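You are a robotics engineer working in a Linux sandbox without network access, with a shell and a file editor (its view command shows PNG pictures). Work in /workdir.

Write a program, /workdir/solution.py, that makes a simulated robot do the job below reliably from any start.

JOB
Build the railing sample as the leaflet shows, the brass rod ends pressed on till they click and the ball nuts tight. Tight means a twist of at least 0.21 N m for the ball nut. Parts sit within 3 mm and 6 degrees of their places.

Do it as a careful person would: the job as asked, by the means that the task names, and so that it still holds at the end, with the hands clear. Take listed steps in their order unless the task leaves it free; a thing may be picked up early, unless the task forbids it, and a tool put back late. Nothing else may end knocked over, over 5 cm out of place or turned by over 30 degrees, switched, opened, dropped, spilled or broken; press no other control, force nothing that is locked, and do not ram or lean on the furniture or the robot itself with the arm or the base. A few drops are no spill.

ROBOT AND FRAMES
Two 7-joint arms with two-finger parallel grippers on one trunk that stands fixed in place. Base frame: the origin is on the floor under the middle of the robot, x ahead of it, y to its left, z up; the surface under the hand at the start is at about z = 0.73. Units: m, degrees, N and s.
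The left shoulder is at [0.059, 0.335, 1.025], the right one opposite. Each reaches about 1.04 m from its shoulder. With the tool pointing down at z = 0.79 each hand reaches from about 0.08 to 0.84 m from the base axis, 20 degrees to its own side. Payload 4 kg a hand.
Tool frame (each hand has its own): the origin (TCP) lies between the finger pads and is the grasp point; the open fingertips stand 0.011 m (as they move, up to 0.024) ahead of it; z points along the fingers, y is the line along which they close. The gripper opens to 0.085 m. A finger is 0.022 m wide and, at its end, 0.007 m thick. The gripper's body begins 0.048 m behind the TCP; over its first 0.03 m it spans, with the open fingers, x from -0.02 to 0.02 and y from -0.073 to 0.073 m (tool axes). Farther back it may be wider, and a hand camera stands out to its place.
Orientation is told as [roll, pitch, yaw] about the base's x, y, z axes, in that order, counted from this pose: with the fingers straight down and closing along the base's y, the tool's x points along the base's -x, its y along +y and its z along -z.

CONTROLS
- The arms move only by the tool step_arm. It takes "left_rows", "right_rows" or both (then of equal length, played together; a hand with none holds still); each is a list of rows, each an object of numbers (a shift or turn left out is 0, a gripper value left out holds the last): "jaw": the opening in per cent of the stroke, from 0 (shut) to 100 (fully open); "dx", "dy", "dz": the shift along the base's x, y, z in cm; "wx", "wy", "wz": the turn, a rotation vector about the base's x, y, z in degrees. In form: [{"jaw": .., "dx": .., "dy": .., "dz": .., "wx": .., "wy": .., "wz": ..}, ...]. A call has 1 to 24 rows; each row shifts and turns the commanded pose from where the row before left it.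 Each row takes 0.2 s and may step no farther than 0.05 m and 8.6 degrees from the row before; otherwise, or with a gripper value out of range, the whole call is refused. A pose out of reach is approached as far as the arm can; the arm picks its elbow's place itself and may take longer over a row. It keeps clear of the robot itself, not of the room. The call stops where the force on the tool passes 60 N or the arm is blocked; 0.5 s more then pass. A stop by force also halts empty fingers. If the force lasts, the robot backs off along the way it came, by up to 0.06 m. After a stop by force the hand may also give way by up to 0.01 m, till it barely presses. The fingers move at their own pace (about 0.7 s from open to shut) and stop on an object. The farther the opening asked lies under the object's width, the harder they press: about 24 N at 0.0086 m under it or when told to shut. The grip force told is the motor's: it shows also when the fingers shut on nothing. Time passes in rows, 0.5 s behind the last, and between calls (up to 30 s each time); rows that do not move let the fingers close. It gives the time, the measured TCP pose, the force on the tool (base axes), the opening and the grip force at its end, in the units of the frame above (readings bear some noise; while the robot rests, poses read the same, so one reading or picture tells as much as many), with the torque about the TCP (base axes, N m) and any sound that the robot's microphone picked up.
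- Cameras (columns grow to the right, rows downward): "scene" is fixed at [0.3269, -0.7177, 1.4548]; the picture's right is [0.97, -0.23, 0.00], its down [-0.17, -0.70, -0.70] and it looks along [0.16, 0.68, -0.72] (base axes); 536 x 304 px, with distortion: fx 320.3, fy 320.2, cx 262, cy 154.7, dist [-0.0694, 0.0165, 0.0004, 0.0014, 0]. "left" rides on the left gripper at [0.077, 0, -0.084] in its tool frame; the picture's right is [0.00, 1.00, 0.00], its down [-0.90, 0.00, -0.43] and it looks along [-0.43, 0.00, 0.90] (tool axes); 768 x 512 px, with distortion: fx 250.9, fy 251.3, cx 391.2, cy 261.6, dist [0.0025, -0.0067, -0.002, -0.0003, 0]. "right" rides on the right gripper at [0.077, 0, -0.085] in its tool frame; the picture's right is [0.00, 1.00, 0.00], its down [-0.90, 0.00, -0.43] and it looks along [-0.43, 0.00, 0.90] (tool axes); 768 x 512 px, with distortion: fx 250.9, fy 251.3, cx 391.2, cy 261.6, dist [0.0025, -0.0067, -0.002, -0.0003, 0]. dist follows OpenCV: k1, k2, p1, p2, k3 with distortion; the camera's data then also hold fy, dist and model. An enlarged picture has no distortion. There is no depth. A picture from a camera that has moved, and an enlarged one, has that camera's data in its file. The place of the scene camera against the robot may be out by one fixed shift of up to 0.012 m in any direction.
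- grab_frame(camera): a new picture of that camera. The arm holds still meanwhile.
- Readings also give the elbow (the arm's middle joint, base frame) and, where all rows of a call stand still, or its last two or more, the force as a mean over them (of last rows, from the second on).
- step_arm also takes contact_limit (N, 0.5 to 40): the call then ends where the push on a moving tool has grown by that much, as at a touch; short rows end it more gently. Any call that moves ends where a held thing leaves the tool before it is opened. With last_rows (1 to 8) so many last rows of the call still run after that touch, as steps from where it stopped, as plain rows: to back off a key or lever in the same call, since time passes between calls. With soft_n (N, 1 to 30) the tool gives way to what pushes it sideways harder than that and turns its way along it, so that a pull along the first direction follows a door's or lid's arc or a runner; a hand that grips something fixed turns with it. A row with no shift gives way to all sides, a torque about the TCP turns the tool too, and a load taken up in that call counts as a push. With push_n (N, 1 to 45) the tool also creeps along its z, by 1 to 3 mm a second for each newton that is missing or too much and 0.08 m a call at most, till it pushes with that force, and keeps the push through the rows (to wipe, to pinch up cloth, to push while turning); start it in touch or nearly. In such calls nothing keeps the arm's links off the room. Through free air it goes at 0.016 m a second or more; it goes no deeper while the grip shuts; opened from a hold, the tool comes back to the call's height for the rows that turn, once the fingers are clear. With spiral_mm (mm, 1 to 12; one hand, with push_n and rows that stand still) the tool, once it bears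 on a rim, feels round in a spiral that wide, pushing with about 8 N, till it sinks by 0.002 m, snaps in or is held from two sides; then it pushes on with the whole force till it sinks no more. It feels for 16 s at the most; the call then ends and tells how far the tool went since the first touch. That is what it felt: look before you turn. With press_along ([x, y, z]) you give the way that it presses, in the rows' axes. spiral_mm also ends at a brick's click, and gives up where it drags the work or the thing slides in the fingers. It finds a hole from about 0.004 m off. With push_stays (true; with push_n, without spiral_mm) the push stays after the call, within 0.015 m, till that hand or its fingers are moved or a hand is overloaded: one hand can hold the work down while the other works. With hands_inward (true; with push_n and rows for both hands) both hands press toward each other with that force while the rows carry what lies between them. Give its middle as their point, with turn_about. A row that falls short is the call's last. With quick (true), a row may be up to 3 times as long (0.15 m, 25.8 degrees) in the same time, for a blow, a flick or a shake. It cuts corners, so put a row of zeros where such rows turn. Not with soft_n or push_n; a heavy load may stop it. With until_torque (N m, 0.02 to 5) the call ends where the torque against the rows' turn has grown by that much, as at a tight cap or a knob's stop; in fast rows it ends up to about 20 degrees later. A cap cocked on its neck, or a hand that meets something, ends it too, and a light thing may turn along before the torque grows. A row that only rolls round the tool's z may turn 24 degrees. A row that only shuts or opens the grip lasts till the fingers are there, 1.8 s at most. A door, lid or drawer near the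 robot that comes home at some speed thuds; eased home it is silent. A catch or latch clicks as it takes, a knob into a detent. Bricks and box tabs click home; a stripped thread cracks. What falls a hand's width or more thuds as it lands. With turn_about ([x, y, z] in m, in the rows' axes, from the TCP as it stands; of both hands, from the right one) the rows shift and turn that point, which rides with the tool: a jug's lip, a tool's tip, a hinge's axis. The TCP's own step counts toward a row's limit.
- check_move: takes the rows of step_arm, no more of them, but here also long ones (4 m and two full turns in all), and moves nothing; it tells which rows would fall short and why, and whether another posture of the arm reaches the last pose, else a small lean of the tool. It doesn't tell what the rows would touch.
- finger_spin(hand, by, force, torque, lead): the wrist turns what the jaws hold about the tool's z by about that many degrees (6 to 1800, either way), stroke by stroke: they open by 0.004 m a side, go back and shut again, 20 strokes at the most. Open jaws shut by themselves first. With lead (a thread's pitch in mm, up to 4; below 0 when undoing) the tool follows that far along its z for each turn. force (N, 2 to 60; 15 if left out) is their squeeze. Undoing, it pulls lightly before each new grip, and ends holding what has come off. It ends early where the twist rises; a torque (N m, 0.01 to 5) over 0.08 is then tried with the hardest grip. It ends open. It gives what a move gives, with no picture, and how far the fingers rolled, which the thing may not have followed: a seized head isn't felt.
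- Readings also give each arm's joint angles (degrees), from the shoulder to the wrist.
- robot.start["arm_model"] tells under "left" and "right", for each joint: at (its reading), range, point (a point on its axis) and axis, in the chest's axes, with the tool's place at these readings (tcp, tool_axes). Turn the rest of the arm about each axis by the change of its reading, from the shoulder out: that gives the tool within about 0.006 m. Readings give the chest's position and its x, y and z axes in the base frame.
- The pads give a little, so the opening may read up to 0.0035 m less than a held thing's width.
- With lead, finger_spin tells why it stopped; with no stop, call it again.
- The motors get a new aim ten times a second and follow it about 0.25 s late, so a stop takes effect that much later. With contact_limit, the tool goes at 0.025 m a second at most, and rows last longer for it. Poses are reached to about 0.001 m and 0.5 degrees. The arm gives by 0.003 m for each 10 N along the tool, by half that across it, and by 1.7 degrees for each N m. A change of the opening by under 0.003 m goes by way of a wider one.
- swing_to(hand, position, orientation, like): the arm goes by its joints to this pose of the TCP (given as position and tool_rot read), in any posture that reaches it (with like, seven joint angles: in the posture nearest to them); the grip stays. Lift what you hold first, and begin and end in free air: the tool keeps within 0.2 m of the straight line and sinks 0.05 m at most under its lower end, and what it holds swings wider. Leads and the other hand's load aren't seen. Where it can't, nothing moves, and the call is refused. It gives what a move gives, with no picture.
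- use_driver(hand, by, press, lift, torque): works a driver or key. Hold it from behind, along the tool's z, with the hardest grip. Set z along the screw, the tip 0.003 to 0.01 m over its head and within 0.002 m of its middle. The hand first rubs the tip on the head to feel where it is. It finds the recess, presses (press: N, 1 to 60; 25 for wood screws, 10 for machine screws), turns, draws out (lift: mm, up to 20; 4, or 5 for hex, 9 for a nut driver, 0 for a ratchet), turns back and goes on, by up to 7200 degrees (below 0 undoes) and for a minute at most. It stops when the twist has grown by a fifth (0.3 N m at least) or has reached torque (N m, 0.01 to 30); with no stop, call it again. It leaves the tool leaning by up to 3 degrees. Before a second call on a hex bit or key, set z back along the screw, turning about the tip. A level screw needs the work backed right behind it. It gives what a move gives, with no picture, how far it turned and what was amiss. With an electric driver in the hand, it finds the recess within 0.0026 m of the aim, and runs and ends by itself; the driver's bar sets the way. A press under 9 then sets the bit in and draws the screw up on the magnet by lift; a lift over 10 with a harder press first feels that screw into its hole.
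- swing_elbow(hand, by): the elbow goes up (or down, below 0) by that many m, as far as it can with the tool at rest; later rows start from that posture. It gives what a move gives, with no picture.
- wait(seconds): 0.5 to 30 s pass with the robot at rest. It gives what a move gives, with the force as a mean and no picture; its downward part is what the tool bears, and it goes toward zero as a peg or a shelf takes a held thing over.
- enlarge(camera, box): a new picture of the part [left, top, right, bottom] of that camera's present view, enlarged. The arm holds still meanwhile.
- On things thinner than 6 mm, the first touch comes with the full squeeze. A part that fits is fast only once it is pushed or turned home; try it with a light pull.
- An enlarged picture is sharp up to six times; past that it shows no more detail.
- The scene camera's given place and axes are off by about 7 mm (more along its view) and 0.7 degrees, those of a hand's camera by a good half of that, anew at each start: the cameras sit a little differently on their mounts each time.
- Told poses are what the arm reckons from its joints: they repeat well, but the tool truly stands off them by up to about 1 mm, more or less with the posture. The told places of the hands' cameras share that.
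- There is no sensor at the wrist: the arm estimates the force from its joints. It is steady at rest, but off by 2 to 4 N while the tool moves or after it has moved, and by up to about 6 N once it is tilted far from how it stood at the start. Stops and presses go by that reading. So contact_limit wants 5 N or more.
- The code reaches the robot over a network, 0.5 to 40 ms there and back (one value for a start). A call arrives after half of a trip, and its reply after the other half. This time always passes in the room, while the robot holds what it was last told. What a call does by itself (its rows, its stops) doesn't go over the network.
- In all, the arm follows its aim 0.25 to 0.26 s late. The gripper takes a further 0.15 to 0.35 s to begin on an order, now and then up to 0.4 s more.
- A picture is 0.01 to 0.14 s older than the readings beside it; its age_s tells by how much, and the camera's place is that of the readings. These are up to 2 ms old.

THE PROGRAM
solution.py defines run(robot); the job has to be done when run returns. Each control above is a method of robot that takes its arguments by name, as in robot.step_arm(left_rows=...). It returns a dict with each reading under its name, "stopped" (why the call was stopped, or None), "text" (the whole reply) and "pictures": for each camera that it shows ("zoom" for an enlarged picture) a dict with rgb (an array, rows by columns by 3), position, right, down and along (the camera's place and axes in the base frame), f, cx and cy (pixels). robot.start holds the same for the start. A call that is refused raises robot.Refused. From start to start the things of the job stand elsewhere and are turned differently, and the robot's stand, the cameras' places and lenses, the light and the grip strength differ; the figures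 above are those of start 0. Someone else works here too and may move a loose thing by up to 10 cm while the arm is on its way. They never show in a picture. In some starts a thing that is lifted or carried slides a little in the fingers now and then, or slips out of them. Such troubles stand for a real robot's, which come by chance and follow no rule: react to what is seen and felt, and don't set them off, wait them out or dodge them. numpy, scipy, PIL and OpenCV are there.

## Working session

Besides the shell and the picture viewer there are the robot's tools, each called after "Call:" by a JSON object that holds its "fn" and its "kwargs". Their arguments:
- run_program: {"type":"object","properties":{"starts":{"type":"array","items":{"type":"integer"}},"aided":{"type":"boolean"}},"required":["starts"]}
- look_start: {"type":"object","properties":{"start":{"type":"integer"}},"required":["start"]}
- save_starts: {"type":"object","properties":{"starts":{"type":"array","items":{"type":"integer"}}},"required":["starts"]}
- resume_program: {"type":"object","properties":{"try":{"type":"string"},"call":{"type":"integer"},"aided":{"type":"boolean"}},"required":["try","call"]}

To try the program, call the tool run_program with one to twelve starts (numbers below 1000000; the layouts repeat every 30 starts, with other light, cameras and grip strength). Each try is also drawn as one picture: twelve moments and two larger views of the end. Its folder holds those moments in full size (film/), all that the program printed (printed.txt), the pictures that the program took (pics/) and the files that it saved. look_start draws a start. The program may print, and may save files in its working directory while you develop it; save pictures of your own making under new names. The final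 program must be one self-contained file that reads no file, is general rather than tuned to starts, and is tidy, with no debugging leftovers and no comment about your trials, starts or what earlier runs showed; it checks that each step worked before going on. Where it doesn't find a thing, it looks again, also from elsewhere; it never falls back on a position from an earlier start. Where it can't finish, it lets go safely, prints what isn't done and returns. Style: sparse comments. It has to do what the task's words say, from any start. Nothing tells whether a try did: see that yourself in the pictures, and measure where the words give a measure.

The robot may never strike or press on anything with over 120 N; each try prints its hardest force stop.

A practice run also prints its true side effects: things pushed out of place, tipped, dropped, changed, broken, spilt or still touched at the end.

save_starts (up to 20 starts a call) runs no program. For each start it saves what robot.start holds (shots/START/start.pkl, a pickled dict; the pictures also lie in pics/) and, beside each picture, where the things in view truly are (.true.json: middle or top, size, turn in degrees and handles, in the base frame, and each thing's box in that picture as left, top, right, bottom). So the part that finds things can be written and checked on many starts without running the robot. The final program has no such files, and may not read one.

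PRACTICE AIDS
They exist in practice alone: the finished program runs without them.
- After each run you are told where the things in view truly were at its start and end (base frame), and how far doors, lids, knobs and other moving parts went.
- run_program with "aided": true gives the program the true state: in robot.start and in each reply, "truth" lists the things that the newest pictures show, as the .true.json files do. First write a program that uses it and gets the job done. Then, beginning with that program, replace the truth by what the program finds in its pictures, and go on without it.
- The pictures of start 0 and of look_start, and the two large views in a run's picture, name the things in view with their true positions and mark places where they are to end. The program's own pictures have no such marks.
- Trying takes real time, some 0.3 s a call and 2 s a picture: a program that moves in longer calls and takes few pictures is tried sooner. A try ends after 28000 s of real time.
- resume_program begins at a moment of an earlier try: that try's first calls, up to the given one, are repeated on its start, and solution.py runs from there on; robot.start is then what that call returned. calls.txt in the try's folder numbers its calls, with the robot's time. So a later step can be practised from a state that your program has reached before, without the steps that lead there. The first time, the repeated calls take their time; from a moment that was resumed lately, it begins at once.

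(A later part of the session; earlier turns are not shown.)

```bash
cd /workdir; f() { grep -v '  gauge\|squeeze\|  plan.*None' runs/027_start$1/log.txt | cut -c1-140 | sed -n "$2"; }; f 63 '/ 699 c339/,/ 7[3-9][0-9] c/p' | head -9; echo; f 66 '/ 306 c139/,/ 60[0-9] c/p' | head -42; f 66 '/INSTALL nut 0/,/INSTALL nut 1/p'; grep -h 'twist' runs/027*/log.txt | awk '{printf "%s ", $NF}'; grep -h 'shut' runs/027*/log.txt | grep ' 3[3-4]\.[0-9] ' | awk '{print $NF}' | sort -n | sed -n '1p;$p'
```

```text
   699 c339 p82   weigh end [78, 79, 80, 81] 0.83 moved [-0.   0.1 -0. ] err [-1.8  0.9  0.4] tilt 0/0
   702 c341 p82   advance True gap 0.2 off [-0.1  0.6  0.2] F [-1.3 -1.1  2.4] 
   704 c342 p82   shut right 0.0 23.8
   704 c342 p82 PRINT end 1: the fingers missed the end
   708 c345 p82   traced False False
   708 c345 p82   plan right end  [ 429.1 -354.3  752.6] (0, 30, 8, 36, True)
   708 c345 p82   plan right end  [370.7  -8.2 752.5] (0, 30, 7, 36, True)
   720 c350 p84   weigh end [83] 0.75 moved [ 0.  -1.3 -0. ] err [-1.9  0.4  0.6] tilt 0/0
   723 c352 p85   weigh end [83, 84] 0.77 moved [ 0.1 -1.1 -0. ] err [-1.8  0.7  0.6] tilt 0/0

   306 c139 p34 PRINT cover 2: the cover slipped out
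   315 c147 p37   shown cover 34 0.12 #0 at -23 err [   4.3   -6.3 -146. ] tilt 0/38
   315 c147 p37   shown cover 35 0.06 #0 at -45 err [   4.3   -6.3 -146. ] tilt 0/38
   315 c147 p37   shown cover 36 0.06 #0 at -43 err [   4.3   -6.3 -146. ] tilt 0/38
   315 c147 p37   weigh cover [34, 35, 36] 0.56 moved [-0.3  0.2 -0.5] err [-1.2  0.   0.6] tilt 37/38
   315 c147 p37   perched (0.56, 'err [-1.2  0.   0.6] tilt 37/38')
   315 c147 p37   traced False False
   332 c154 p40   study cover [37, 38, 39] 0.69 False err [-0.9 -0.1  1.5] tilt 37/38
   332 c154 p40   plan left cover aside 0 [571.1 -13.1 908.5] (10, 0, 3, 68, True)
   354 c161 p43   study cover [40, 41, 42] 0.62 False err [-1.1 -0.2  1.4] tilt 38/38
   354 c161 p43   plan left cover aside 0 [570.9 -13.2 908.4] (11, 0, 3, 68, True)
   370 c165 p44   weigh cover [40, 41, 42, 43] 0.66 moved [ 0.1  0.2 -0.3] err [-1.  -0.   1.1] tilt 38/38
   374 c167 p44   advance True gap 0.6 off [ 0.1 -0.3  0.6] F [-0.3 -0.1  0.2] 
   376 c168 p44   shut left 52.1 22.6
   386 c172 p45   regrip cover 44 shift [0.  0.4 0.3] turn [ 0.  -0.3 -0. ] sup 0.70>0.81 err [0.  0.5 1.2] tilt 0/1
   393 c178 p45   advance False gap 1.0 off [ 0.2 -0.2  1. ] F [-0.4  2.8  1.1] stop
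   395 c180 p45   plan left cover aside 0 [682.1 240.7 749. ] (0, 0, 4, 68, True)
   397 c182 p46   weigh cover [45] 0.88 moved [ 0.2 -0.5  0.1] err [-0.7  0.3  0.1] tilt 0/0
   401 c184 p47   weigh cover [45, 46] 0.92 moved [ 0.3 -0.5 -0. ] err [-0.6  0.2 -0. ] tilt 0/0
   405 c186 p48   weigh cover [45, 46, 47] 0.89 moved [-0.2 -1.1  0.1] err [-1.  -0.4  0.1] tilt 0/0
   405 c186 p48   study cover [45, 46, 47] 0.92 True err [-0.5  0.2 -0.1] tilt 0/0
   405 c186 p48   plan left cover aside 0 [682.5 240.2 748.9] (0, 0, 4, 68, True)
   413 c189 p49   weigh cover [45, 46, 47, 48] 0.93 moved [-0.5 -0.4  0.3] err [-1.1 -0.2  0.3] tilt 0/0
   416 c191 p49   advance True gap 0.1 off [ 0.3 -0.3  0.1] F [-1.9  0.3 -1. ] 
   418 c192 p49   shut left 52.1 23.1
   422 c195 p50   regrip cover 49 shift [-0.5  0.3 -0.6] turn [ 0.  -0.1  0. ] sup 0.82>0.91 err [-0.9 -0.4  0.3] tilt 0/0
   427 c201 p50   advance False gap 0.6 off [0.8 0.4 0.6] F [-0.8  2.9  5.5] 
   430 c203 p50   plan left cover  [682.1 240.7 749. ] (0, 40, 1, 68, True)
   432 c205 p51   weigh cover [50] 0.93 moved [ 1.3 -0.1  0. ] err [-0.5 -0.3  0. ] tilt 0/0
   436 c207 p52   weigh cover [50, 51] 1.03 moved [1.1 0.  0. ] err [-0.8 -0.2  0. ] tilt 0/0
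   440 c209 p53   weigh cover [50, 51, 52] 1.00 moved [0.8 0.2 0.1] err [-1.  -0.1  0.1] tilt 0/0
   440 c209 p53   study cover [50, 51, 52] 1.01 True err [-1.  -0.   0.2] tilt 0/0
   440 c209 p53   plan left cover  [683.  241.  749.2] (0, 40, 1, 68, True)
   451 c212 p54   weigh cover [50, 51, 52, 53] 0.98 moved [0.3 0.6 0.1] err [-0.7  0.6  0.3] tilt 0/0
   456 c216 p54   advance True gap -0.2 off [-0.6  0.  -0.2] F [ 1.2  2.  -0.3] 
   458 c217 p54   shut left 52.1 22.6
   472 c221 p55   regrip cover 54 shift [0.6 0.1 2.4] turn [-0.   2.9  0. ] sup 0.22>0.86 err [ 0.3  0.1 -0.2] tilt 3/4
   479 c226 p55   advance True gap -0.6 off [-0.6 -0.2 -0.6] F [-0.2  0.6  1.6] 
   482 c228 p55   advance False gap 141.3 off [  1.2  -0.4 141.3] F [-0.7  0.4  0.3] stop
   499 c229 p55   reply ['the left tool went since the first touch: [-0.0019, -0.0027, -0.0061]']
   502 c231 p55   advance False gap 127.7 off [  0.1  -2.9 127.7] F [1.1 2.6 1. ] stop
   504 c233 p56   regrip cover 55 shift [3.9 0.1 3.3] turn [-0.   8.6  0. ] sup 0.37>0.72 err [  3.5  -0.1 -17.1] tilt 7/34
  1337 c653 p137 INSTALL nut 0 cpu 187
  1337 c653 p137   plan left nut  [657.5  27.  763. ] (0, 0, 3, 50, True)
  1357 c659 p139   weigh nut [138] 0.68 moved [ 1.8 -1.   0. ] err [-0.7 -0.1  0. ] tilt 0/0
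  1357 c659 p139   plan left nut  [659.3  25.9 763. ] (0, 0, 7, 50, True)
  1362 c662 p140   weigh nut [138, 139] 0.73 moved [-0.6 -0.2  0. ] err [-1.3 -0.3  0.1] tilt 0/0
  1366 c664 p140   advance True gap 0.1 off [-0.3 -0.4  0.1] F [ 0.3 -0.7 -1.7] 
  1367 c665 p140   shut left 32.9 23.3
  1412 c669 p140   UNWIND left
  1423 c672 p141   regrip nut 140 shift [1.  0.6 0.5] turn [-0.   0.1  0. ] sup 0.33>0.71 err [-0.   0.3 -0.2] tilt 1/1
  1427 c676 p141   advance True gap -0.7 off [ 0.7  0.5 -0.7] F [-1.   0.9  0.8] 
  1439 c682 p141   advance True gap -0.2 off [-0.3 -0.1 -0.2] F [-0.1  0.8  0.6] 
  1448 c685 p141   shut left 31.9 22.6
  1462 c689 p141   shut left 32.5 23.3
  1478 c693 p141   shut left 32.9 22.6
  1492 c697 p141   shut left 33.2 22.7
  1506 c701 p141   shut left 33.2 22.6
  1520 c705 p141   shut left 33.2 22.3
  1535 c709 p141   shut left 32.9 22.7
  1553 c721 p141   twist 0.25
  1571 c735 p141   twist 0.06
  1578 c738 p141   shut left 31.9 23.0
  1593 c742 p141   shut left 32.9 22.9
  1611 c754 p141   twist 0.21
  1629 c768 p141   twist 0.03
  1634 c771 p141   shut left 32.9 22.6
  1648 c775 p141   shut left 32.5 23.0
  1662 c779 p141   shut left 32.5 22.7
  1681 c791 p141   twist 0.21
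  1700 c805 p141   twist 0.06
  1705 c808 p141   shut left 31.9 22.9
  1719 c812 p141   shut left 32.9 22.8
  1733 c816 p141   shut left 32.5 22.7
  1748 c820 p141   shut left 32.5 22.8
  1764 c832 p141   twist 0.26
  1783 c846 p141   twist 0.08
  1790 c849 p142   shown nut 141 0.45 #0 at -20 err [-1.2 -0.8  0.1] tilt 0/0
  1790 c849 p142 INSTALL nut 1 cpu 213
0.79 0.07 0.55 0.03 0.34 -0.01 0.35 -0.02 0.25 0.06 0.21 0.03 0.21 0.06 0.26 0.08 0.35 0.03 0.59 0.07 0.53 0.11 22.3
44.8
```

```bash
cd /workdir && ls dev && wc -l dev/k_*.py && cat dev/mk.sh
```

```text
cal.pkl
cal_old.pkl
clean.py
dv.py
ed.py
faults.py
k_arm.py
k_bench.py
k_find.py
k_job.py
k_kin.py
k_parts.py
k_vis.py
lib.py
mk.sh
mock.py
mont.py
p1.py
p10.py
p11.py
p12.py
p13.py
p14.py
p2.py
p3.py
p4.py
p5.py
p6.py
p7.py
p8.py
p9.py
par.sh
pm.sh
probe2.py
probe3.py
probe_lib.py
rl.py
state.py
t_a.py
t_all.py
t_ba.py
t_cal.py
t_cal2.py
t_dims.py
t_dims2.py
t_drop.py
t_find.py
t_fing.py
t_fix.py
t_flip.py
t_holes.py
t_leaf.py
t_pinv.py
t_place.py
t_rg.py
t_rg2.py
t_rg3.py
t_route.py
t_shown.py
t_x.py
tail.py
x_rg.py
  288 dev/k_arm.py
  263 dev/k_bench.py
  286 dev/k_find.py
  605 dev/k_job.py
  122 dev/k_kin.py
   57 dev/k_parts.py
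  293 dev/k_vis.py
 1914 total
cd /workdir/dev
cat k_kin.py k_vis.py k_parts.py k_find.py k_arm.py k_bench.py k_job.py > clean.py
if [ "$1" = clean ]; then cp clean.py ../solution.py; else (cat clean.py; echo "_UNTIL = $1"; cat tail.py; [ -n "$2" ] && cat faults.py) > ../solution.py; fi
python -m pyflakes clean.py 2>/dev/null || python -c "compile(open('clean.py').read(),'x','exec')"; wc -l clean.py
```

```bash
cd /workdir && cat dev/k_bench.py
```

```text
YAWS = tuple(range(0, 360, 30))
STACK = {'cover': 0.0, 'neck': POST_TOP, 'rail': 0.1643, 'washer': 0.1843, 'nut': 0.193}
SURE, DOUBTFUL = 0.42, 0.25
SQUARE = {'cover': 0.66, 'washer': 0.6, 'neck': 0.72, 'end': 0.9, 'rail': 0.62, 'rod': 0.45}
CEILING = grid((0.5, 0.02), (0.8, 0.02), None) + [0.65, 0, 0.95]


class Bench:
    """What is known of the bench, and the looking that keeps it up to date."""

    def __init__(self, robot):
        self.link = Link(robot)
        self.arms = self.left, self.right = Arm(self.link, 'left'), Arm(self.link, 'right')
        self.plate = self.mat = self.ground = self.active = self.gauged = None
        self.fixtures, self.loose, self.built = [], [], {}
        self.missed, self.phantoms = {}, []
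        self.unseen = np.vstack([CEILING, CEILING[CEILING[:, 0] > 0.78] + 0.05 * Z])
        self.parked = set()

    @property
    def things(self):
        return self.fixtures + self.loose + list(self.built.values())

    def others(self, *things):
        return [other for other in self.things if other not in things]

    def cloud(self, *but):
        return np.vstack([self.unseen] + [thing.cloud for thing in self.others(*but)])

    def obstacles(self, arm):
        other = self.arms[arm is self.left]
        return np.vstack([self.cloud(), apply(other.T, other.hand.cloud)])

    def park(self, arm):
        if arm not in self.parked:
            side = arm.chain.outward
            arm.travel([[pose([0.28, side * 0.56, 1.1], aim(side * yaw))] for yaw in range(-90, 210, 30)], self.obstacles(arm))
            self.parked.add(arm)

    def use(self, arm):
        self.park(self.arms[arm is self.left])
        self.parked.discard(arm)
        self.active = arm

    def nearest_arms(self, point):
        return sorted(self.arms, key=lambda arm: np.linalg.norm(arm.chain.shoulder - point) - 0.12 * (arm is self.active))

    def look(self, arm, points, distance, yaws=YAWS, lean=0, subjects=()):
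        """Takes the camera to a place that shows the points and gives its picture, or None if there is no such place."""
        middle, obstacles = (points.min(axis=0) + points.max(axis=0)) / 2, self.obstacles(arm)
        tall = [thing for thing in self.others(*subjects) if thing.middle[2] > middle[2] + 0.03 and subjects]
        for far in distance * np.array([1, 1.3, 1.7]):
            poses = [T for T in arm.viewpoints(middle, far, yaws, lean) if arm.clearance(T[None], obstacles) > 0.02 and not any(
                thing.shape.hides(apply(inv(thing.T) @ T, arm.camera[:3, 3]), apply(inv(thing.T), middle[None]))[0] for thing in tall)]
            if poses:
                arm.travel([[T] for T in poses], obstacles)
                return arm.photo(points)
        return None

    def circle(self, arm, points, distance, subjects=()):
        """Pictures of the points from up to three sides."""
        yaws = YAWS
        for _ in range(3):
            view = self.look(arm, points, distance, yaws, 10, subjects) if yaws else None
            if view is None:
                return
            yield view
            yaws = [yaw for yaw in yaws if np.cos(np.radians(yaw) - coordinates(arm.T)[5]) < 0.2]

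    def find_plate(self):
        plate = spot_plate([View(picture) for picture in self.link.robot.start['pictures'].values()])
        for arm, yaw in product(self.arms, (0, 180)):
            if plate is None:
                self.use(arm)
                view = self.look(arm, rect(0.25, 0.35, PLATE, 0.5), 0.45, [yaw])
                plate = spot_plate([view]) if view else None
        if plate is None:
            raise Setback('the base plate was not found')
        return plate

    def tiles(self, arm, centre, offsets, distance=0.42):
        """Pictures of this arm's half of the bench."""
        side = arm.chain.outward
        views = [self.look(arm, rect(0.3, 0.19, MAT, centre[0], centre[1] + side * y), distance, [side * 90]) for y in offsets]
        return [view for view in views if view]

    def tune(self, arm, plate):
        """Calibrates the arm's camera on the plate; gives the plate's pose and pictures of the bench."""
        self.use(arm)
        arm.open(0.085)
        side, corners = arm.chain.outward, Thing('plate', plate).box(0.02)
        yaws = np.arange(0, 360, 90) * side
        views = [self.look(arm, corners, 0.38 if yaw % 180 == 0 else 0.34, [yaw]) for yaw in yaws]
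        fingers, tool = arm.photo(apply(arm.T, rect(0.02, 0.075, 0.0))), arm.T
        fingers.blockers = []
        tiles = self.tiles(arm, plate[:3, 3], (0.0, 0.17, 0.33, 0.5) if side > 0 else (0.05, 0.22, 0.39, 0.56))
        views = [view for view in views if view]
        arm.mount, plate, quality = calibrate(views + tiles[:2], fingers, tool, plate)
        for view in views + tiles:
            view.T = view.told @ arm.mount
        return (plate, tiles) if quality > 0.35 else (spot_plate(views + tiles), None)

    def explore(self):
        plate, views = self.find_plate(), []
        for arm in self.arms:
            for _ in range(3):
                seen, tiles = self.tune(arm, plate)
                plate = plate if seen is None else seen
                if tiles:
                    break
            else:
                raise Setback('the base plate was not made out')
            views += tiles
        self.plate = Thing('plate', plate)
        self.mat, leaflet = furnish(views, plate)
        self.ground, self.fixtures = Ground(self.mat, self.plate), [self.plate, leaflet]
        wanted = {kind: count for kind, count in PARTS.items() if kind != 'rod'} | {'full rack': 1, 'block': 2}
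        for thing in self.chart(views).search(wanted, self.things):
            if thing.kind == 'full rack':
                self.fixtures.append(Thing('rack', thing.T))
                self.loose += [Thing('rod', thing.T @ slot, thing.score) for slot in SLOTS]
            else:
                (self.loose if thing.kind in PARTS else self.fixtures).append(thing)

    def chart(self, views, centre=None, half=0.16):
        low, high = self.mat.middle[:2] - [0.205, 0.68], self.mat.middle[:2] + [0.38, 0.68]
        if centre is not None:
            low, high = np.maximum(low, centre[:2] - half), np.minimum(high, centre[:2] + half)
        return Chart([self.unexplained(view).among([]) for view in views], self.ground, low, high)

    def unexplained(self, view, *but):
        """A picture without the edges that the known things account for."""
        others = self.others(*but)
        return view.among(others).ignoring(others + [Thing('plate', shifted(self.plate.T, (MAT - PLATE) * Z))])

    def lacking(self):
        counts = {kind: count - sum(thing.kind == kind for thing in self.things) for kind, count in PARTS.items()}
        return {kind: count for kind, count in counts.items() if count > 0}

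    def lose(self, thing):
        self.loose = [other for other in self.loose if other is not thing]
        self.missed.setdefault(thing.kind, np.r_[thing.middle[:2], MAT])

    def dismiss(self, thing):
        """Gives a thing up; if it was a faint sighting, the next searches pass over it."""
        self.lose(thing)
        self.phantoms += [thing] * bool(thing.score < SURE)

    def hunt(self, kind):
        """Looks for a missing part, first where it was missed and then all over the bench."""
        spot, known, found = self.missed.pop(kind, None), self.others(self.plate) + self.phantoms, []
        if spot is not None:
            arm = self.nearest_arms(spot)[0]
            self.use(arm)
            half = 0.13 + SHAPES[kind].radius
            views = list(self.circle(arm, rect(half, half, MAT, *spot[:2]), 0.3))
            found = self.chart(views, spot, half).search({kind: 1}, known) if views else []
        if not found or found[0].score < 0.3:
            views, jitter = [], np.random.uniform(-0.05, 0.05, 2)
            for arm in self.nearest_arms(self.plate.middle):
                self.use(arm)
                views += self.tiles(arm, self.plate.middle[:2] + jitter, (0.07, 0.24, 0.41, 0.58))
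            found = self.chart(views).search(self.lacking(), known)
        for thing in found:
            thing.failures = 1
        self.loose += found

    def inspect(self, arm, thing):
        """Looks closely at a loose part, from all sides if it has given trouble; updates its pose and gives the pictures."""
        self.use(arm)
        views, seen = [], None
        for view in self.circle(arm, thing.box(0.02), 0.18 + thing.shape.radius, [thing]):
            views.append(self.unexplained(view, thing) if thing.failures else view.among(self.others(thing)))
            if thing.plain:
                seen = weigh(views, thing.kind, thing.T, close=True)
                if seen.score > SQUARE.get(thing.kind, SURE) and not thing.failures:
                    break
        else:
            guesses = filter(None, [seen, study(views, thing, self.ground)] if views else [])
            seen = max(guesses, key=lambda guess: guess.merit, default=None)
        if seen is None or seen.score < np.clip(0.7 * thing.score, DOUBTFUL, SURE):
            self.dismiss(thing)
            raise Setback(f'the {thing.kind} is not where it seemed to be')
        thing.T, thing.score, thing.plain = seen.T, seen.score, seen.plain
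        return views

    def place(self, kind, index):
        """Where a part belongs in the sample as it stands."""
        if kind == 'post':
            return self.plate.T @ pose([0, SPAN * (1 - 2 * index), 0], turn(Z, 90))
        posts = [self.built['post', k].T for k in (0, 1)]
        if kind in ('cover', 'neck', 'washer', 'nut'):
            return posts[index] @ pose(STACK[kind] * Z)
        left, right = (apply(post, (STACK[kind] if kind == 'rail' else HOLES[index]) * Z) for post in posts)
        along = unit(right - left)
        across = unit(np.cross(Z, along))
        if kind == 'rail':
            return pose((left + right) / 2, np.c_[-across, along, np.cross(along, across)])
        return pose(left - 0.015 * along if kind == 'rod' else right + 0.0155 * along, np.c_[np.cross(across, along), across, along])

    def extent(self, margin=0.0):
        return apply(self.plate.T, np.vstack([rect(0.045 + margin, 0.135 + margin, 0), rect(0.025, 0.13, 0.21 if self.built else 0.04)]))

    def gauge(self, arm):
        """Measures where the plate and its posts stand and gives the picture."""
        self.use(arm)
        plate = self.plate
        for margin in (0.0, 0.11):
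            view = self.look(arm, self.extent(margin), 0.32, (0, 30, 150, 180, 210, 330), 10)
            if view is None:
                raise Setback('there is no view of the plate')
            frame = [(thing.shape, inv(plate.T) @ thing.T) for thing in self.things if thing is plate or thing.kind == 'post' and thing not in self.loose]
            T = locate(view.among(self.others(plate) if not margin else []), frame, plate.T, 0.008 + margin)
            if T is not None:
                break
        else:
            raise Setback('the plate is not where it was')
        move, plate.T = T @ inv(plate.T), T
        for thing in self.built.values():
            thing.T = move @ thing.T
        for (kind, index), thing in self.built.items():
            if kind == 'post':
                T = self.place(kind, index)
                thing.T = fit([view.among(self.others(thing))], thing.shape, T, T, (0.3, 0.3, 0.1, 0.4, 0.4, 0.6), (2.5, 1.5, 1, 0.7))
            else:
                thing.T = self.place(kind, index)
        self.gauged = arm
        return view

    def sides(self, kind):
        """Pictures of the sample from one side after another; rods and their ends only show apart from low down."""
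        view = self.gauge(self.active)
        if kind not in ('rod', 'end'):
            yield view
        for yaws in ((0, 20), (340, 320, 40)):
            if view := self.look(self.active, self.extent(), 0.32, yaws, 32):
                yield view

    def shown(self, view, guesses):
        """How well a picture shows a part in each of these poses."""
        others, scores = self.others(*guesses), []
        view = view.among(others).ignoring([self.plate], [(thing.shape, thing.T) for thing in others if thing.kind == guesses[0].kind])
        for thing in guesses:
            T = fit([view], thing.shape, thing.T, pose(thing.middle), (0.6, 0.6, 0.3, 0.3, 0.3, 0.5), (1.5, 1))
            scores.append(support([view], thing.shape, T))
        return np.array(scores)

    def free_spots(self, arms, thing, R):
        """The two best poses in which a part that is turned so lies clear on the mat, in easy reach of these arms."""
        spots, points = apply(self.mat.T, grid((0.17, 0.02), (0.41, 0.02), None)), self.cloud(thing)
        footprint = apply(resting(thing.shape, R, np.zeros(2), MAT), thing.shape.cloud)[:, :2]
        footprints = spots[:, None, :2] + np.unique(footprint.round(2), axis=0)
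        low, tall = (cKDTree(cloud[:, :2]).query(footprints)[0].min(axis=1) for cloud in (points, points[points[:, 2] > 0.82]))
        room = np.minimum.reduce([low, tall - 0.04, inside(self.mat, footprints).min(axis=1) + 0.01])
        ease = np.min([arm.ease([pose(spot + 0.15 * Z, DOWN) for spot in spots]) for arm in arms], axis=0)
        merit = np.minimum(room, 0.06) + np.minimum(ease, 30) * MM + np.minimum(inside(self.mat, spots), 0.12) / 3
        chosen = []
        for k in np.argsort(-merit):
            if room[k] > 0.012 and ease[k] > 10 and len(chosen) < 2 and all(np.linalg.norm(spots[k] - other) > 0.1 for other in chosen):
                chosen.append(spots[k])
        return [resting(thing.shape, R, spot[:2], MAT) for spot in chosen]
```

```bash
cd /workdir && cat dev/k_find.py dev/k_parts.py
```

```text
CELL, LIFT = 2 * MM, 0.025 * Z
PARTS = {'post': 2, 'cover': 2, 'rod': 3, 'end': 3, 'neck': 2, 'rail': 1, 'washer': 2, 'nut': 2}
# Ways to rest on a level, the usual one first: a tilt about y, and the turn after which it looks the same from above.
RESTS = {'post': [(0, 90), (90, 180)], 'cover': [(0, 90), (90, 360), (180, 90)], 'rod': [(91.1, 360)],
         'end': [(0, 0), (90, 180)], 'neck': [(0, 0), (90, 180)], 'rail': [(0, 180), (90, 180)],
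         'washer': [(0, 0), (90, 360), (180, 0)], 'nut': [(0, 0), (76, 360)], 'full rack': [(0, 180)], 'block': [(0, 90)]}


class Thing:
    """A part or fixture; it is plain if it rests squarely on a known level."""

    def __init__(self, kind, T, score=1.0, plain=True):
        self.kind, self.shape, self.T, self.score, self.plain = kind, SHAPES[kind], T, score, plain
        self.grip, self.width, self.way_out, self.failures = None, None, LIFT, 0

    @property
    def middle(self):
        return apply(self.T, self.shape.middle)

    @property
    def merit(self):
        return self.score + 0.06 * self.plain

    @property
    def cloud(self):
        return np.vstack([apply(self.T, self.shape.cloud), self.middle])

    def box(self, margin):
        corners = self.shape.corners
        return apply(self.T, corners + margin * np.sign(corners - self.shape.middle))


def about(point, R):
    return pose(point, R) @ pose(-np.asarray(point))


def resting(shape, R, xy, level):
    """The pose with the middle over xy and the lowest point on the level."""
    return pose(np.r_[xy - (R @ shape.middle)[:2], level - (shape.vertices @ R[2]).min()], R)


def inside(thing, points):
    """How far within the edge of the mat or the plate points lie."""
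    return (thing.shape.high[:2] - np.abs((points[..., :2] - thing.T[:2, 3]) @ thing.T[:2, :2])).min(axis=-1)


class Ground:
    """The levels on which things lie."""

    def __init__(self, mat, plate):
        self.mat, self.plate = mat, plate

    def height(self, points):
        return np.select([inside(self.plate, points) > -3 * MM, inside(self.mat, points) > -2 * MM], [PLATE + 2.5 * MM, MAT], TABLE)

    def carries(self, thing):
        """Whether a pose keeps clear of the levels under it."""
        cloud = thing.cloud
        levels = np.select([inside(self.plate, cloud) > 5 * MM, inside(self.mat, cloud) > 8 * MM], [PLATE, MAT], TABLE)
        return (cloud[:, 2] > levels - 6 * MM).all()

    def bears(self, level, points, margin):
        if level == TABLE:
            return inside(self.mat, points) < margin
        return inside(self.plate if level == PLATE else self.mat, points) > -margin


def rests(kind):
    """The tilts, periods and levels at which a kind may rest, the usual one first."""
    stands = {'rod': [(90, 360, RAISED)], 'washer': [(0, 0, RAISED)]}
    return stands.get(kind, []) + [(*rest, level) for rest, level in product(RESTS[kind], (MAT, TABLE, PLATE))]


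def twins(kind, T, close=False):
    """Poses that are easily taken for this one."""
    if kind == 'post':
        return [T] if T[2, 2] > 0.7 else [T, T @ about([0, 0, POST_TOP / 2], turn(Y, 180))]
    if kind == 'full rack':
        return [T, T @ pose(R=turn(Z, 180))]
    flips = kind == 'rod' or close and kind in ('cover', 'washer', 'end')
    return [T, T @ about(SHAPES[kind].middle, turn(Y, 180))] if flips else [T]


def drilled(views, T):
    """A post's pose, turned by a quarter if its cross holes show on the other faces."""
    def vote(view, T):
        eye = apply(inv(T), view.eye) - HOLES[1] * Z
        pixels = (abs(eye[0]) - 0.015) / np.linalg.norm(eye) * 0.011 * view.scale(apply(T, HOLES[1] * Z))
        scores, share = view.agreement(BORES, T, grid((0.6, 0.6), (0.6, 0.6), (0.6, 0.6)) * MM)
        return (scores.max() - 0.12) * share * np.clip((pixels - 1.5) / 6, 0, 1)

    return max((T, T @ pose(R=turn(Z, 90))), key=lambda T: sum(vote(view, T) for view in views))


def colour_fits(views, kind, T):
    """From 0 to 1, how well the colour of its top suits the thing."""
    cloud = apply(T, SHAPES[kind].cloud)
    top = cloud[cloud[:, 2] >= np.percentile(cloud[:, 2], 75) - MM]
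    colours = [sample(view.rgb, view.project(top[shown])) for view in views if (shown := view.shows(top)).any()]
    r, _, b = np.vstack(colours + [[90, 90, 90]]).astype(float).T
    warmth = b / (r + 1)
    if kind in ('neck', 'end'):
        return min(np.mean((warmth < 0.42)[b < 200]) / 0.2, 1)
    if kind == 'block':
        return min(np.mean((warmth > 0.35) & (warmth < 0.72)) / 0.5, 1)
    return min(np.mean((warmth > 0.68) | (r < 60)) / 0.5, 1)


def weigh(views, kind, T, slant=0, close=False):
    """Fits a guess, which may be tilted by so many degrees, to the pictures that show it and scores it."""
    shape = SHAPES[kind]
    views = [view for view in views if view.shows(apply(T, shape.corners)).any()]
    if not views:
        return Thing(kind, T, 0.0)
    span, reaches = ((7, 1), (2.5, 1.5, 1, 0.7)) if close else ((4.5, 1.5), (4, 2.5, 1.5))
    T = seek(views, shape, [T], grid(span, span, None) * MM, 0.7 * span[1] * MM if close else MM)
    things = []
    for T in twins(kind, T, close):
        T = fit(views, shape, T, pose(apply(T, shape.middle)), (2, 2, 0.15 + slant / 2, 0.1 + slant, 0.1 + slant, 3), reaches)
        T = drilled(views, T) if kind == 'post' else T
        clutter = 0 if close else max(np.mean([view.clutter(shape, T) for view in views]), 0)
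        score = (support(views, shape, T) - 0.6 * clutter) * (1 + colour_fits(views, kind, T)) / 2
        things.append(Thing(kind, T, score, not slant))
    return max(things, key=lambda thing: thing.score + 0.025 * thing.T[2, 2])


def askew(views, thing):
    """The best pose in which a thing is propped up on one side; a long one keeps its low end where it is."""
    shape, cloud = thing.shape, thing.cloud
    tilts = Rotation.from_rotvec(min(0.19, 0.007 / shape.radius) * grid((4, 1), (4, 1), None)).as_matrix()
    poses = [about(cloud[(cloud @ R[2]).argmin()] if shape.radius > 0.05 else thing.middle, R) @ thing.T for R in tilts]
    return weigh(views, thing.kind, seek(views, shape, poses, grid((7.5, 1.5), (7.5, 1.5), (9, 3)) * MM, MM), 6, close=True)


def study(views, thing, ground):
    """Tries all the ways in which a thing may rest where it is."""
    kind, shape, middle = thing.kind, thing.shape, thing.middle
    axis = thing.T[:3, 0 if abs(thing.T[2, 2]) > 0.7 else 2]
    heading, shifts = np.degrees(np.arctan2(axis[1], axis[0])), grid((12, 1.5), (12, 1.5), None) * MM
    square = []
    for tilt, period, level in rests(kind):
        if ground.bears(level, middle, 0.02):
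            yaws = heading + np.arange(0, period + 1, 10 if shape.radius < 0.05 else 90)
            poses = [resting(shape, turn(Z, yaw) @ turn(Y, tilt), middle[:2], level) for yaw in yaws]
            square.append(weigh(views, kind, seek(views, shape, poses, shifts, MM), close=True))
    square.sort(key=lambda guess: -guess.score)
    tipped = [askew(views, guess) for guess in [thing] + square[:2]]
    return max(filter(ground.carries, square + tipped), key=lambda guess: guess.merit, default=None)


def locate(view, frame, T, reach):
    """The pose of the plate, which may have slid this far; frame holds the shapes that ride on it. None if it doesn't show."""
    step = max(reach / 36, MM)
    turns = np.linspace(-1, 1, 3 + 2 * int(reach / 0.012)) * min(reach / 0.006, 25)
    shifts = grid((reach, step), (reach, step), None)
    poses = [T @ pose(R=turn(Z, angle)) for angle in turns]
    scores = np.array([sum(np.multiply(*view.agreement(shape, U @ local, shifts, 0.7 * step)) for shape, local in frame) for U in poses])
    best, shift = np.unravel_index(scores.argmax(), scores.shape)
    T, plate = shifted(poses[best], shifts[shift]), SHAPES['plate']
    T = fit([view], plate, T, T, (2, 2, 0.05, 0.01, 0.01, 1), (2 + step / MM, 1.5, 1, 0.7))
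    return T if support([view], plate, T) > 0.25 else None


def spot_plate(views):
    """The plate's rough pose, by the red label on it."""
    shape, shifts, best, least = SHAPES['plate'], grid((30, 2), (30, 2), None) * MM, None, 0.1
    for view in views:
        r, g, b = view.rgb.astype(float).transpose(2, 0, 1)
        red = (r > 1.7 * g) & (r > 1.6 * b) & (r > 60) & (b > 0.7 * g)
        _, _, stats, centres = cv2.connectedComponentsWithStats(red.astype(np.uint8))
        for spot in view.on_level(centres[1:][stats[1:, 4] > 25], PLATE) + 0.025 * X:
            if 0.2 < spot[0] < 0.8 and abs(spot[1]) < 0.5:
                scores = np.multiply(*view.agreement(shape, pose(spot), shifts, 1.5 * MM))
                if scores.max() > least:
                    best, least = pose(spot + shifts[scores.argmax()]), scores.max()
    return best


def calibrate(views, fingers, tool, plate):
    """A camera's error of mounting and the plate's pose, from pictures of the plate and of the open fingers."""
    shape, shifts = SHAPES['plate'], grid((24, 1.5), (24, 1.5), None) * MM
    turned = [plate @ pose(R=turn(Z, yaw)) for yaw in range(-9, 10, 3)]
    seen = np.median([seek([view], shape, turned, shifts, MM) for view in views], axis=0)
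    plate = pose(seen[:3, 3], turn(Z, np.degrees(np.arctan2(seen[1, 0], seen[0, 0]))))
    sigma = np.r_[4 * MM, 4 * MM, 7 * MM, [0.007] * 3, 5 * MM, 5 * MM, 0.5 * MM, 1e-3, 1e-3, 0.03]
    mount, far = np.eye(4), [(view, shape) for view in views]
    for sights, reaches in ((far, (8, 6, 5, 4, 3, 2, 1.5)), (far + [(fingers, OPEN_PADS)], (2.5, 2, 1.5, 1, 0.8))):
        for view, _ in sights:
            view.T = view.told @ mount

        def model(x):
            return [view.T @ inv(view.T @ nudge(x)) @ (tool if view is fingers else plate @ nudge(x[6:])) for view, _ in sights]

        x, quality = adjust(sights, model, sigma, np.multiply(reaches, MM))
        mount, plate = mount @ nudge(x), plate @ nudge(x[6:])
    for view in views:
        view.T = view.told @ mount
    return mount, plate, quality


class Chart:
    """Pictures laid on a level of the bench, as seen from straight above."""

    def __init__(self, views, ground, low, high):
        self.views, self.ground, self.low = [view.ignoring(bodies=view.hands) for view in views], ground, np.asarray(low)
        self.size = tuple(((high - self.low) / CELL).round().astype(int).tolist())
        self.places = self.low + np.dstack(np.meshgrid(*map(np.arange, self.size))) * CELL
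        self.free = np.ones(self.size[::-1], np.uint8)
        blurs = [(0.4 * CELL * view.f / (view.eye[2] - MAT)) ** 2 - 1 for view in views]
        self.tones = [cv2.GaussianBlur(view.tone, (0, 0), np.sqrt(blur)) if blur > 0.5 else view.tone for view, blur in zip(views, blurs)]

    def explain(self, thing):
        """Takes a thing that is known out of the search."""
        for view in self.views:
            view.blockers = view.blockers + [(thing.shape, thing.T)]
        for solid in thing.shape.solids:
            footprint = apply(thing.T, solid)[:, None, :2] + ring(4 * MM, 0, 8)[:, :2]
            blank(self.free, (footprint.reshape(-1, 2) - self.low) / CELL)

    def vacant(self, thing):
        u, v = np.clip((thing.middle[:2] - self.low) / CELL, 0, np.array(self.size) - 1).astype(int)
        return self.free[v, u]

    def edges(self, z):
        total, weight = 0.0, 0.6
        for view, tone in zip(self.views, self.tones):
            H = inv(view.T)[:3] @ [[CELL, 0, self.low[0]], [0, CELL, self.low[1]], [0, 0, z], [0, 0, 1]]
            H[:2] = view.f * H[:2] + np.outer(view.centre, H[2])
            shown, tone = (cv2.warpPerspective(image, H, self.size, flags=cv2.INTER_LINEAR | cv2.WARP_INVERSE_MAP)
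                           for image in (view.open, tone))
            total, weight = total + directions(tone, 10 * view.grain) * shown[..., None], weight + shown[..., None]
        field = total / weight * self.free[..., None]
        return field - cv2.blur(field, (11, 11))

    def guesses(self, shape, tilt, period, level, count):
        """The poses at which the outline from above best meets the edges."""
        borne = self.ground.bears(level, self.places, 0.01) & (self.free > 0)
        if borne.sum() < 2000:
            return []
        T = resting(shape, tilt, np.zeros(2), level)
        points, tangents = shape.contour(apply(inv(T), [0, 0, level + 0.6]), 400)
        points, normals = apply(T, points), np.cross(tangents @ tilt.T, Z)
        half = int(np.linalg.norm(points[:, :2], axis=1).max() / CELL) + 2
        field = np.pad(self.edges(np.median(points[:, 2])), ((half, half), (half, half), (0, 0)))
        best, which = np.zeros(self.size[::-1], np.float32), np.zeros(self.size[::-1])
        for yaw in np.linspace(0, period, 1 + int(np.radians(period) * half / 2.2), endpoint=False):
            R, template = turn(Z, yaw)[:2].T, np.zeros((2 * half + 1, 2 * half + 1, 2), np.float32)
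            u, v = (half + points @ R / CELL).round().astype(int).T
            np.add.at(template, (v, u), pattern(normals @ R))
            score = cv2.matchTemplate(field, template, cv2.TM_CCORR)
            which[score > best], best = yaw, np.maximum(score, best)
        peaks = (best == ndimage.maximum_filter(best, 9)) & (best > 0.05) & borne
        order = np.argsort(-best[peaks])[:count]
        return [resting(shape, turn(Z, yaw) @ tilt, xy, level) for xy, yaw in zip(self.places[peaks][order], which[peaks][order])]

    def search(self, wanted, known):
        """Finds so many things of each kind: first the plain ones, then the faint ones and those that rest oddly."""
        found = []
        for thing in known:
            self.explain(thing)
        for ways, enough in ((1, 0.62), (1, 0.44), (None, 0.4), (None, 0.2)):
            candidates = []
            for kind, count in wanted.items():
                missing = count - sum(thing.kind == kind for thing in found)
                for tilt, period, level in rests(kind)[:ways] if missing else ():
                    guesses = self.guesses(SHAPES[kind], turn(Y, tilt), period, level, missing + 4)
                    candidates += [weigh(self.views, kind, T, 0 if ways else 5) for T in guesses]
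            for thing in sorted(candidates, key=lambda thing: -thing.score):
                room = sum(other.kind == thing.kind for other in found) < wanted[thing.kind]
                if thing.score > enough and room and self.vacant(thing):
                    found.append(thing)
                    self.explain(thing)
        return found


def furnish(views, plate):
    """The mat and the leaflet behind it."""
    shape = SHAPES['mat']
    mat = seek(views, shape, [plate @ pose([0, 0, MAT - PLATE], turn(Z, yaw)) for yaw in np.arange(-4, 4.1)],
               grid((80, 4), (80, 4), None) * MM, 3 * MM)
    mat = fit(views, shape, mat, mat, (5, 5, 0.1, 0.01, 0.01, 1), (6, 3))
    behind = [mat @ pose([shape.high[0] + 0.07, 0, TABLE - MAT + 2 * MM], turn(Z, yaw)) for yaw in range(-24, 25, 2)]
    leaflet = seek(views, SHAPES['leaflet'], behind, grid((68, 4), (140, 4), None) * MM, 3 * MM)
    return Thing('mat', mat), Thing('leaflet', fit(views, SHAPES['leaflet'], leaflet, leaflet, (5, 8, 1, 0.2, 2, 2), (8, 5, 3, 2)))


def rounded(half, radius, z):
    corner = ring(radius, z, 16)[:5] + [half - radius, half - radius, 0]
    return np.vstack([corner @ turn(Z, angle).T for angle in (0, 90, 180, 270)])


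def bore(z, radius, x):
    return loop(ring(radius, 0, 24)[:, [2, 0, 1]] + [x, 0, z])


TABLE, MAT, RAISED, PLATE = 0.730, 0.742, 0.750, 0.754
SPAN, HOLES, POST_TOP, STUD_TOP = 0.080, (0.055, 0.088, 0.121), 0.150, 0.202
ROD_LENGTH = 0.1995
WIDTHS = {'post': 0.030, 'cover': 0.052, 'rod': 0.010, 'end': 0.020, 'neck': 0.0255, 'rail': 0.040, 'washer': 0.036, 'nut': 0.034}
CROSS_HOLES = np.vstack([bore(z / MM, 5.4, x) for z in HOLES for x in (14.8, -14.8)])

SHAPES = {
    'plate': Shape(blocks=[prism(rect(36.8, 128.9, -1), rect(36.8, 128.9, 0))] +
                          [prism(rect(12.6, 12.6, 0, 0, y), rect(12.6, 12.6, 36, 0, y), rect(10.1, 10.1, 38.2, 0, y))
                           for y in (80, -80)],
                   marks=[loop(rect(8, 30, 1, -25))]),
    'mat': Shape(bodies=[np.vstack([rect(199.5, 429.7, z) for z in (-1, 0)])]),
    'leaflet': Shape(bodies=[[(x, y, z) for x, z in ((0, 0), (144, 260), (170, 0)) for y in (211, -211)]]),
    'rack': Shape(bodies=[np.vstack([rect(85, 5, z, 0, y) for z in (0, 12)]) for y in (65, -65)]),
    'block': Shape(bodies=[np.vstack([rect(11.8, 11.8, z) for z in (0, 12)])]),
    'post': Shape(bodies=[lathe((3.7, 150), (3.7, 201.2), (3, 202))],
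                  blocks=[prism(rect(14.8, 14.8, 0), rect(14.8, 14.8, 150))], marks=[CROSS_HOLES]),
    'cover': Shape(bodies=[np.vstack([rounded(26, 3.4, 0), rounded(26, 3.4, 8.9), rounded(24.6, 2.4, 10.3)]),
                           np.vstack([rounded(21.5, 3.2, 10.3), rounded(21.5, 3.2, 13), rounded(20.5, 2.2, 14)])],
                   marks=[loop(rect(15.5, 15.5, z)) for z in (0, 14, 14)]),
    'rod': Shape(bodies=[lathe((8.8, 0), (8.8, -2.7), (6.8, -4.5), (2.5, -5.4)), lathe((4.95, 0), (4.95, 189.2), (3.7, 190)),
                         lathe((3, 190), (3, 198.7), (2.3, 199.5))]),
    'end': Shape(bodies=[lathe((8.2, 0), (9.85, 1.5), (9.85, 15.2), (9.3, 17.3), (8.1, 19.1), (6.3, 20.4), (3.5, 21.2))]),
    'neck': Shape(bodies=[lathe((11.8, 0), (12.55, 1.9), (12.9, 3.2), (12.9, 10.8), (12.55, 12.1), (11.8, 14))],
                  marks=[loop(ring(radius, z)) for radius in (5.35, 11.8) for z in (0, 14)]),
    'rail': Shape(blocks=[prism(rect(19.9, 124.7, 0), rect(19.9, 124.7, 19.7))],
                  marks=[loop(ring(5.3, z) + [0, y, 0]) for y in (80, -80) for z in (0, 19.7)]),
    'washer': Shape(bodies=[lathe((18.05, 0), (18.05, 5.6), (17, 6.8), (13.5, 8.8))],
                    marks=[loop(ring(5.4, 8.8)), loop(ring(13.5, 8.8)), loop(ring(5.4, 0))]),
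    'nut': Shape(bodies=[lathe(*[(17 * np.sin(a), 25.1 + 17 * np.cos(a)) for a in np.linspace(0.05, 2.6, 14)]),
                         lathe((10.6, 0), (10.6, 9))]),
}
SLOTS = [pose([x, 0.1, 0.017], turn(X, 90)) for x in (-0.06, 0, 0.06)]
SHAPES['full rack'] = Shape(bodies=[body / MM for body in SHAPES['rack'].bodies] +
                                   [apply(slot, body) / MM for slot in SLOTS for body in SHAPES['rod'].bodies])
BORES = copy(SHAPES['post'])
BORES.bodies, BORES.marks = [], CROSS_HOLES * MM
PAD_EDGE = [(6.05 + 4.8 * np.cos(a), 5.9 + 4.8 * np.sin(a)) for a in np.linspace(0, np.pi / 2, 6)] + [(10.85, -26.7)]
OPEN_PADS = Shape(bodies=[[(0.4 + side * x, finger * y, z) for x, z in PAD_EDGE for side in (1, -1) for y in (42.5, 49.15)]
                          for finger in (1, -1)])


def grid(*spans):
    """All points of a lattice; each span is (half width, step) or None."""
    axes = [np.arange(-(span[0] // span[1]), span[0] // span[1] + 1) * span[1] if span else [0.0] for span in spans]
    return np.array(np.meshgrid(*axes, indexing='ij')).reshape(len(spans), -1).T
```

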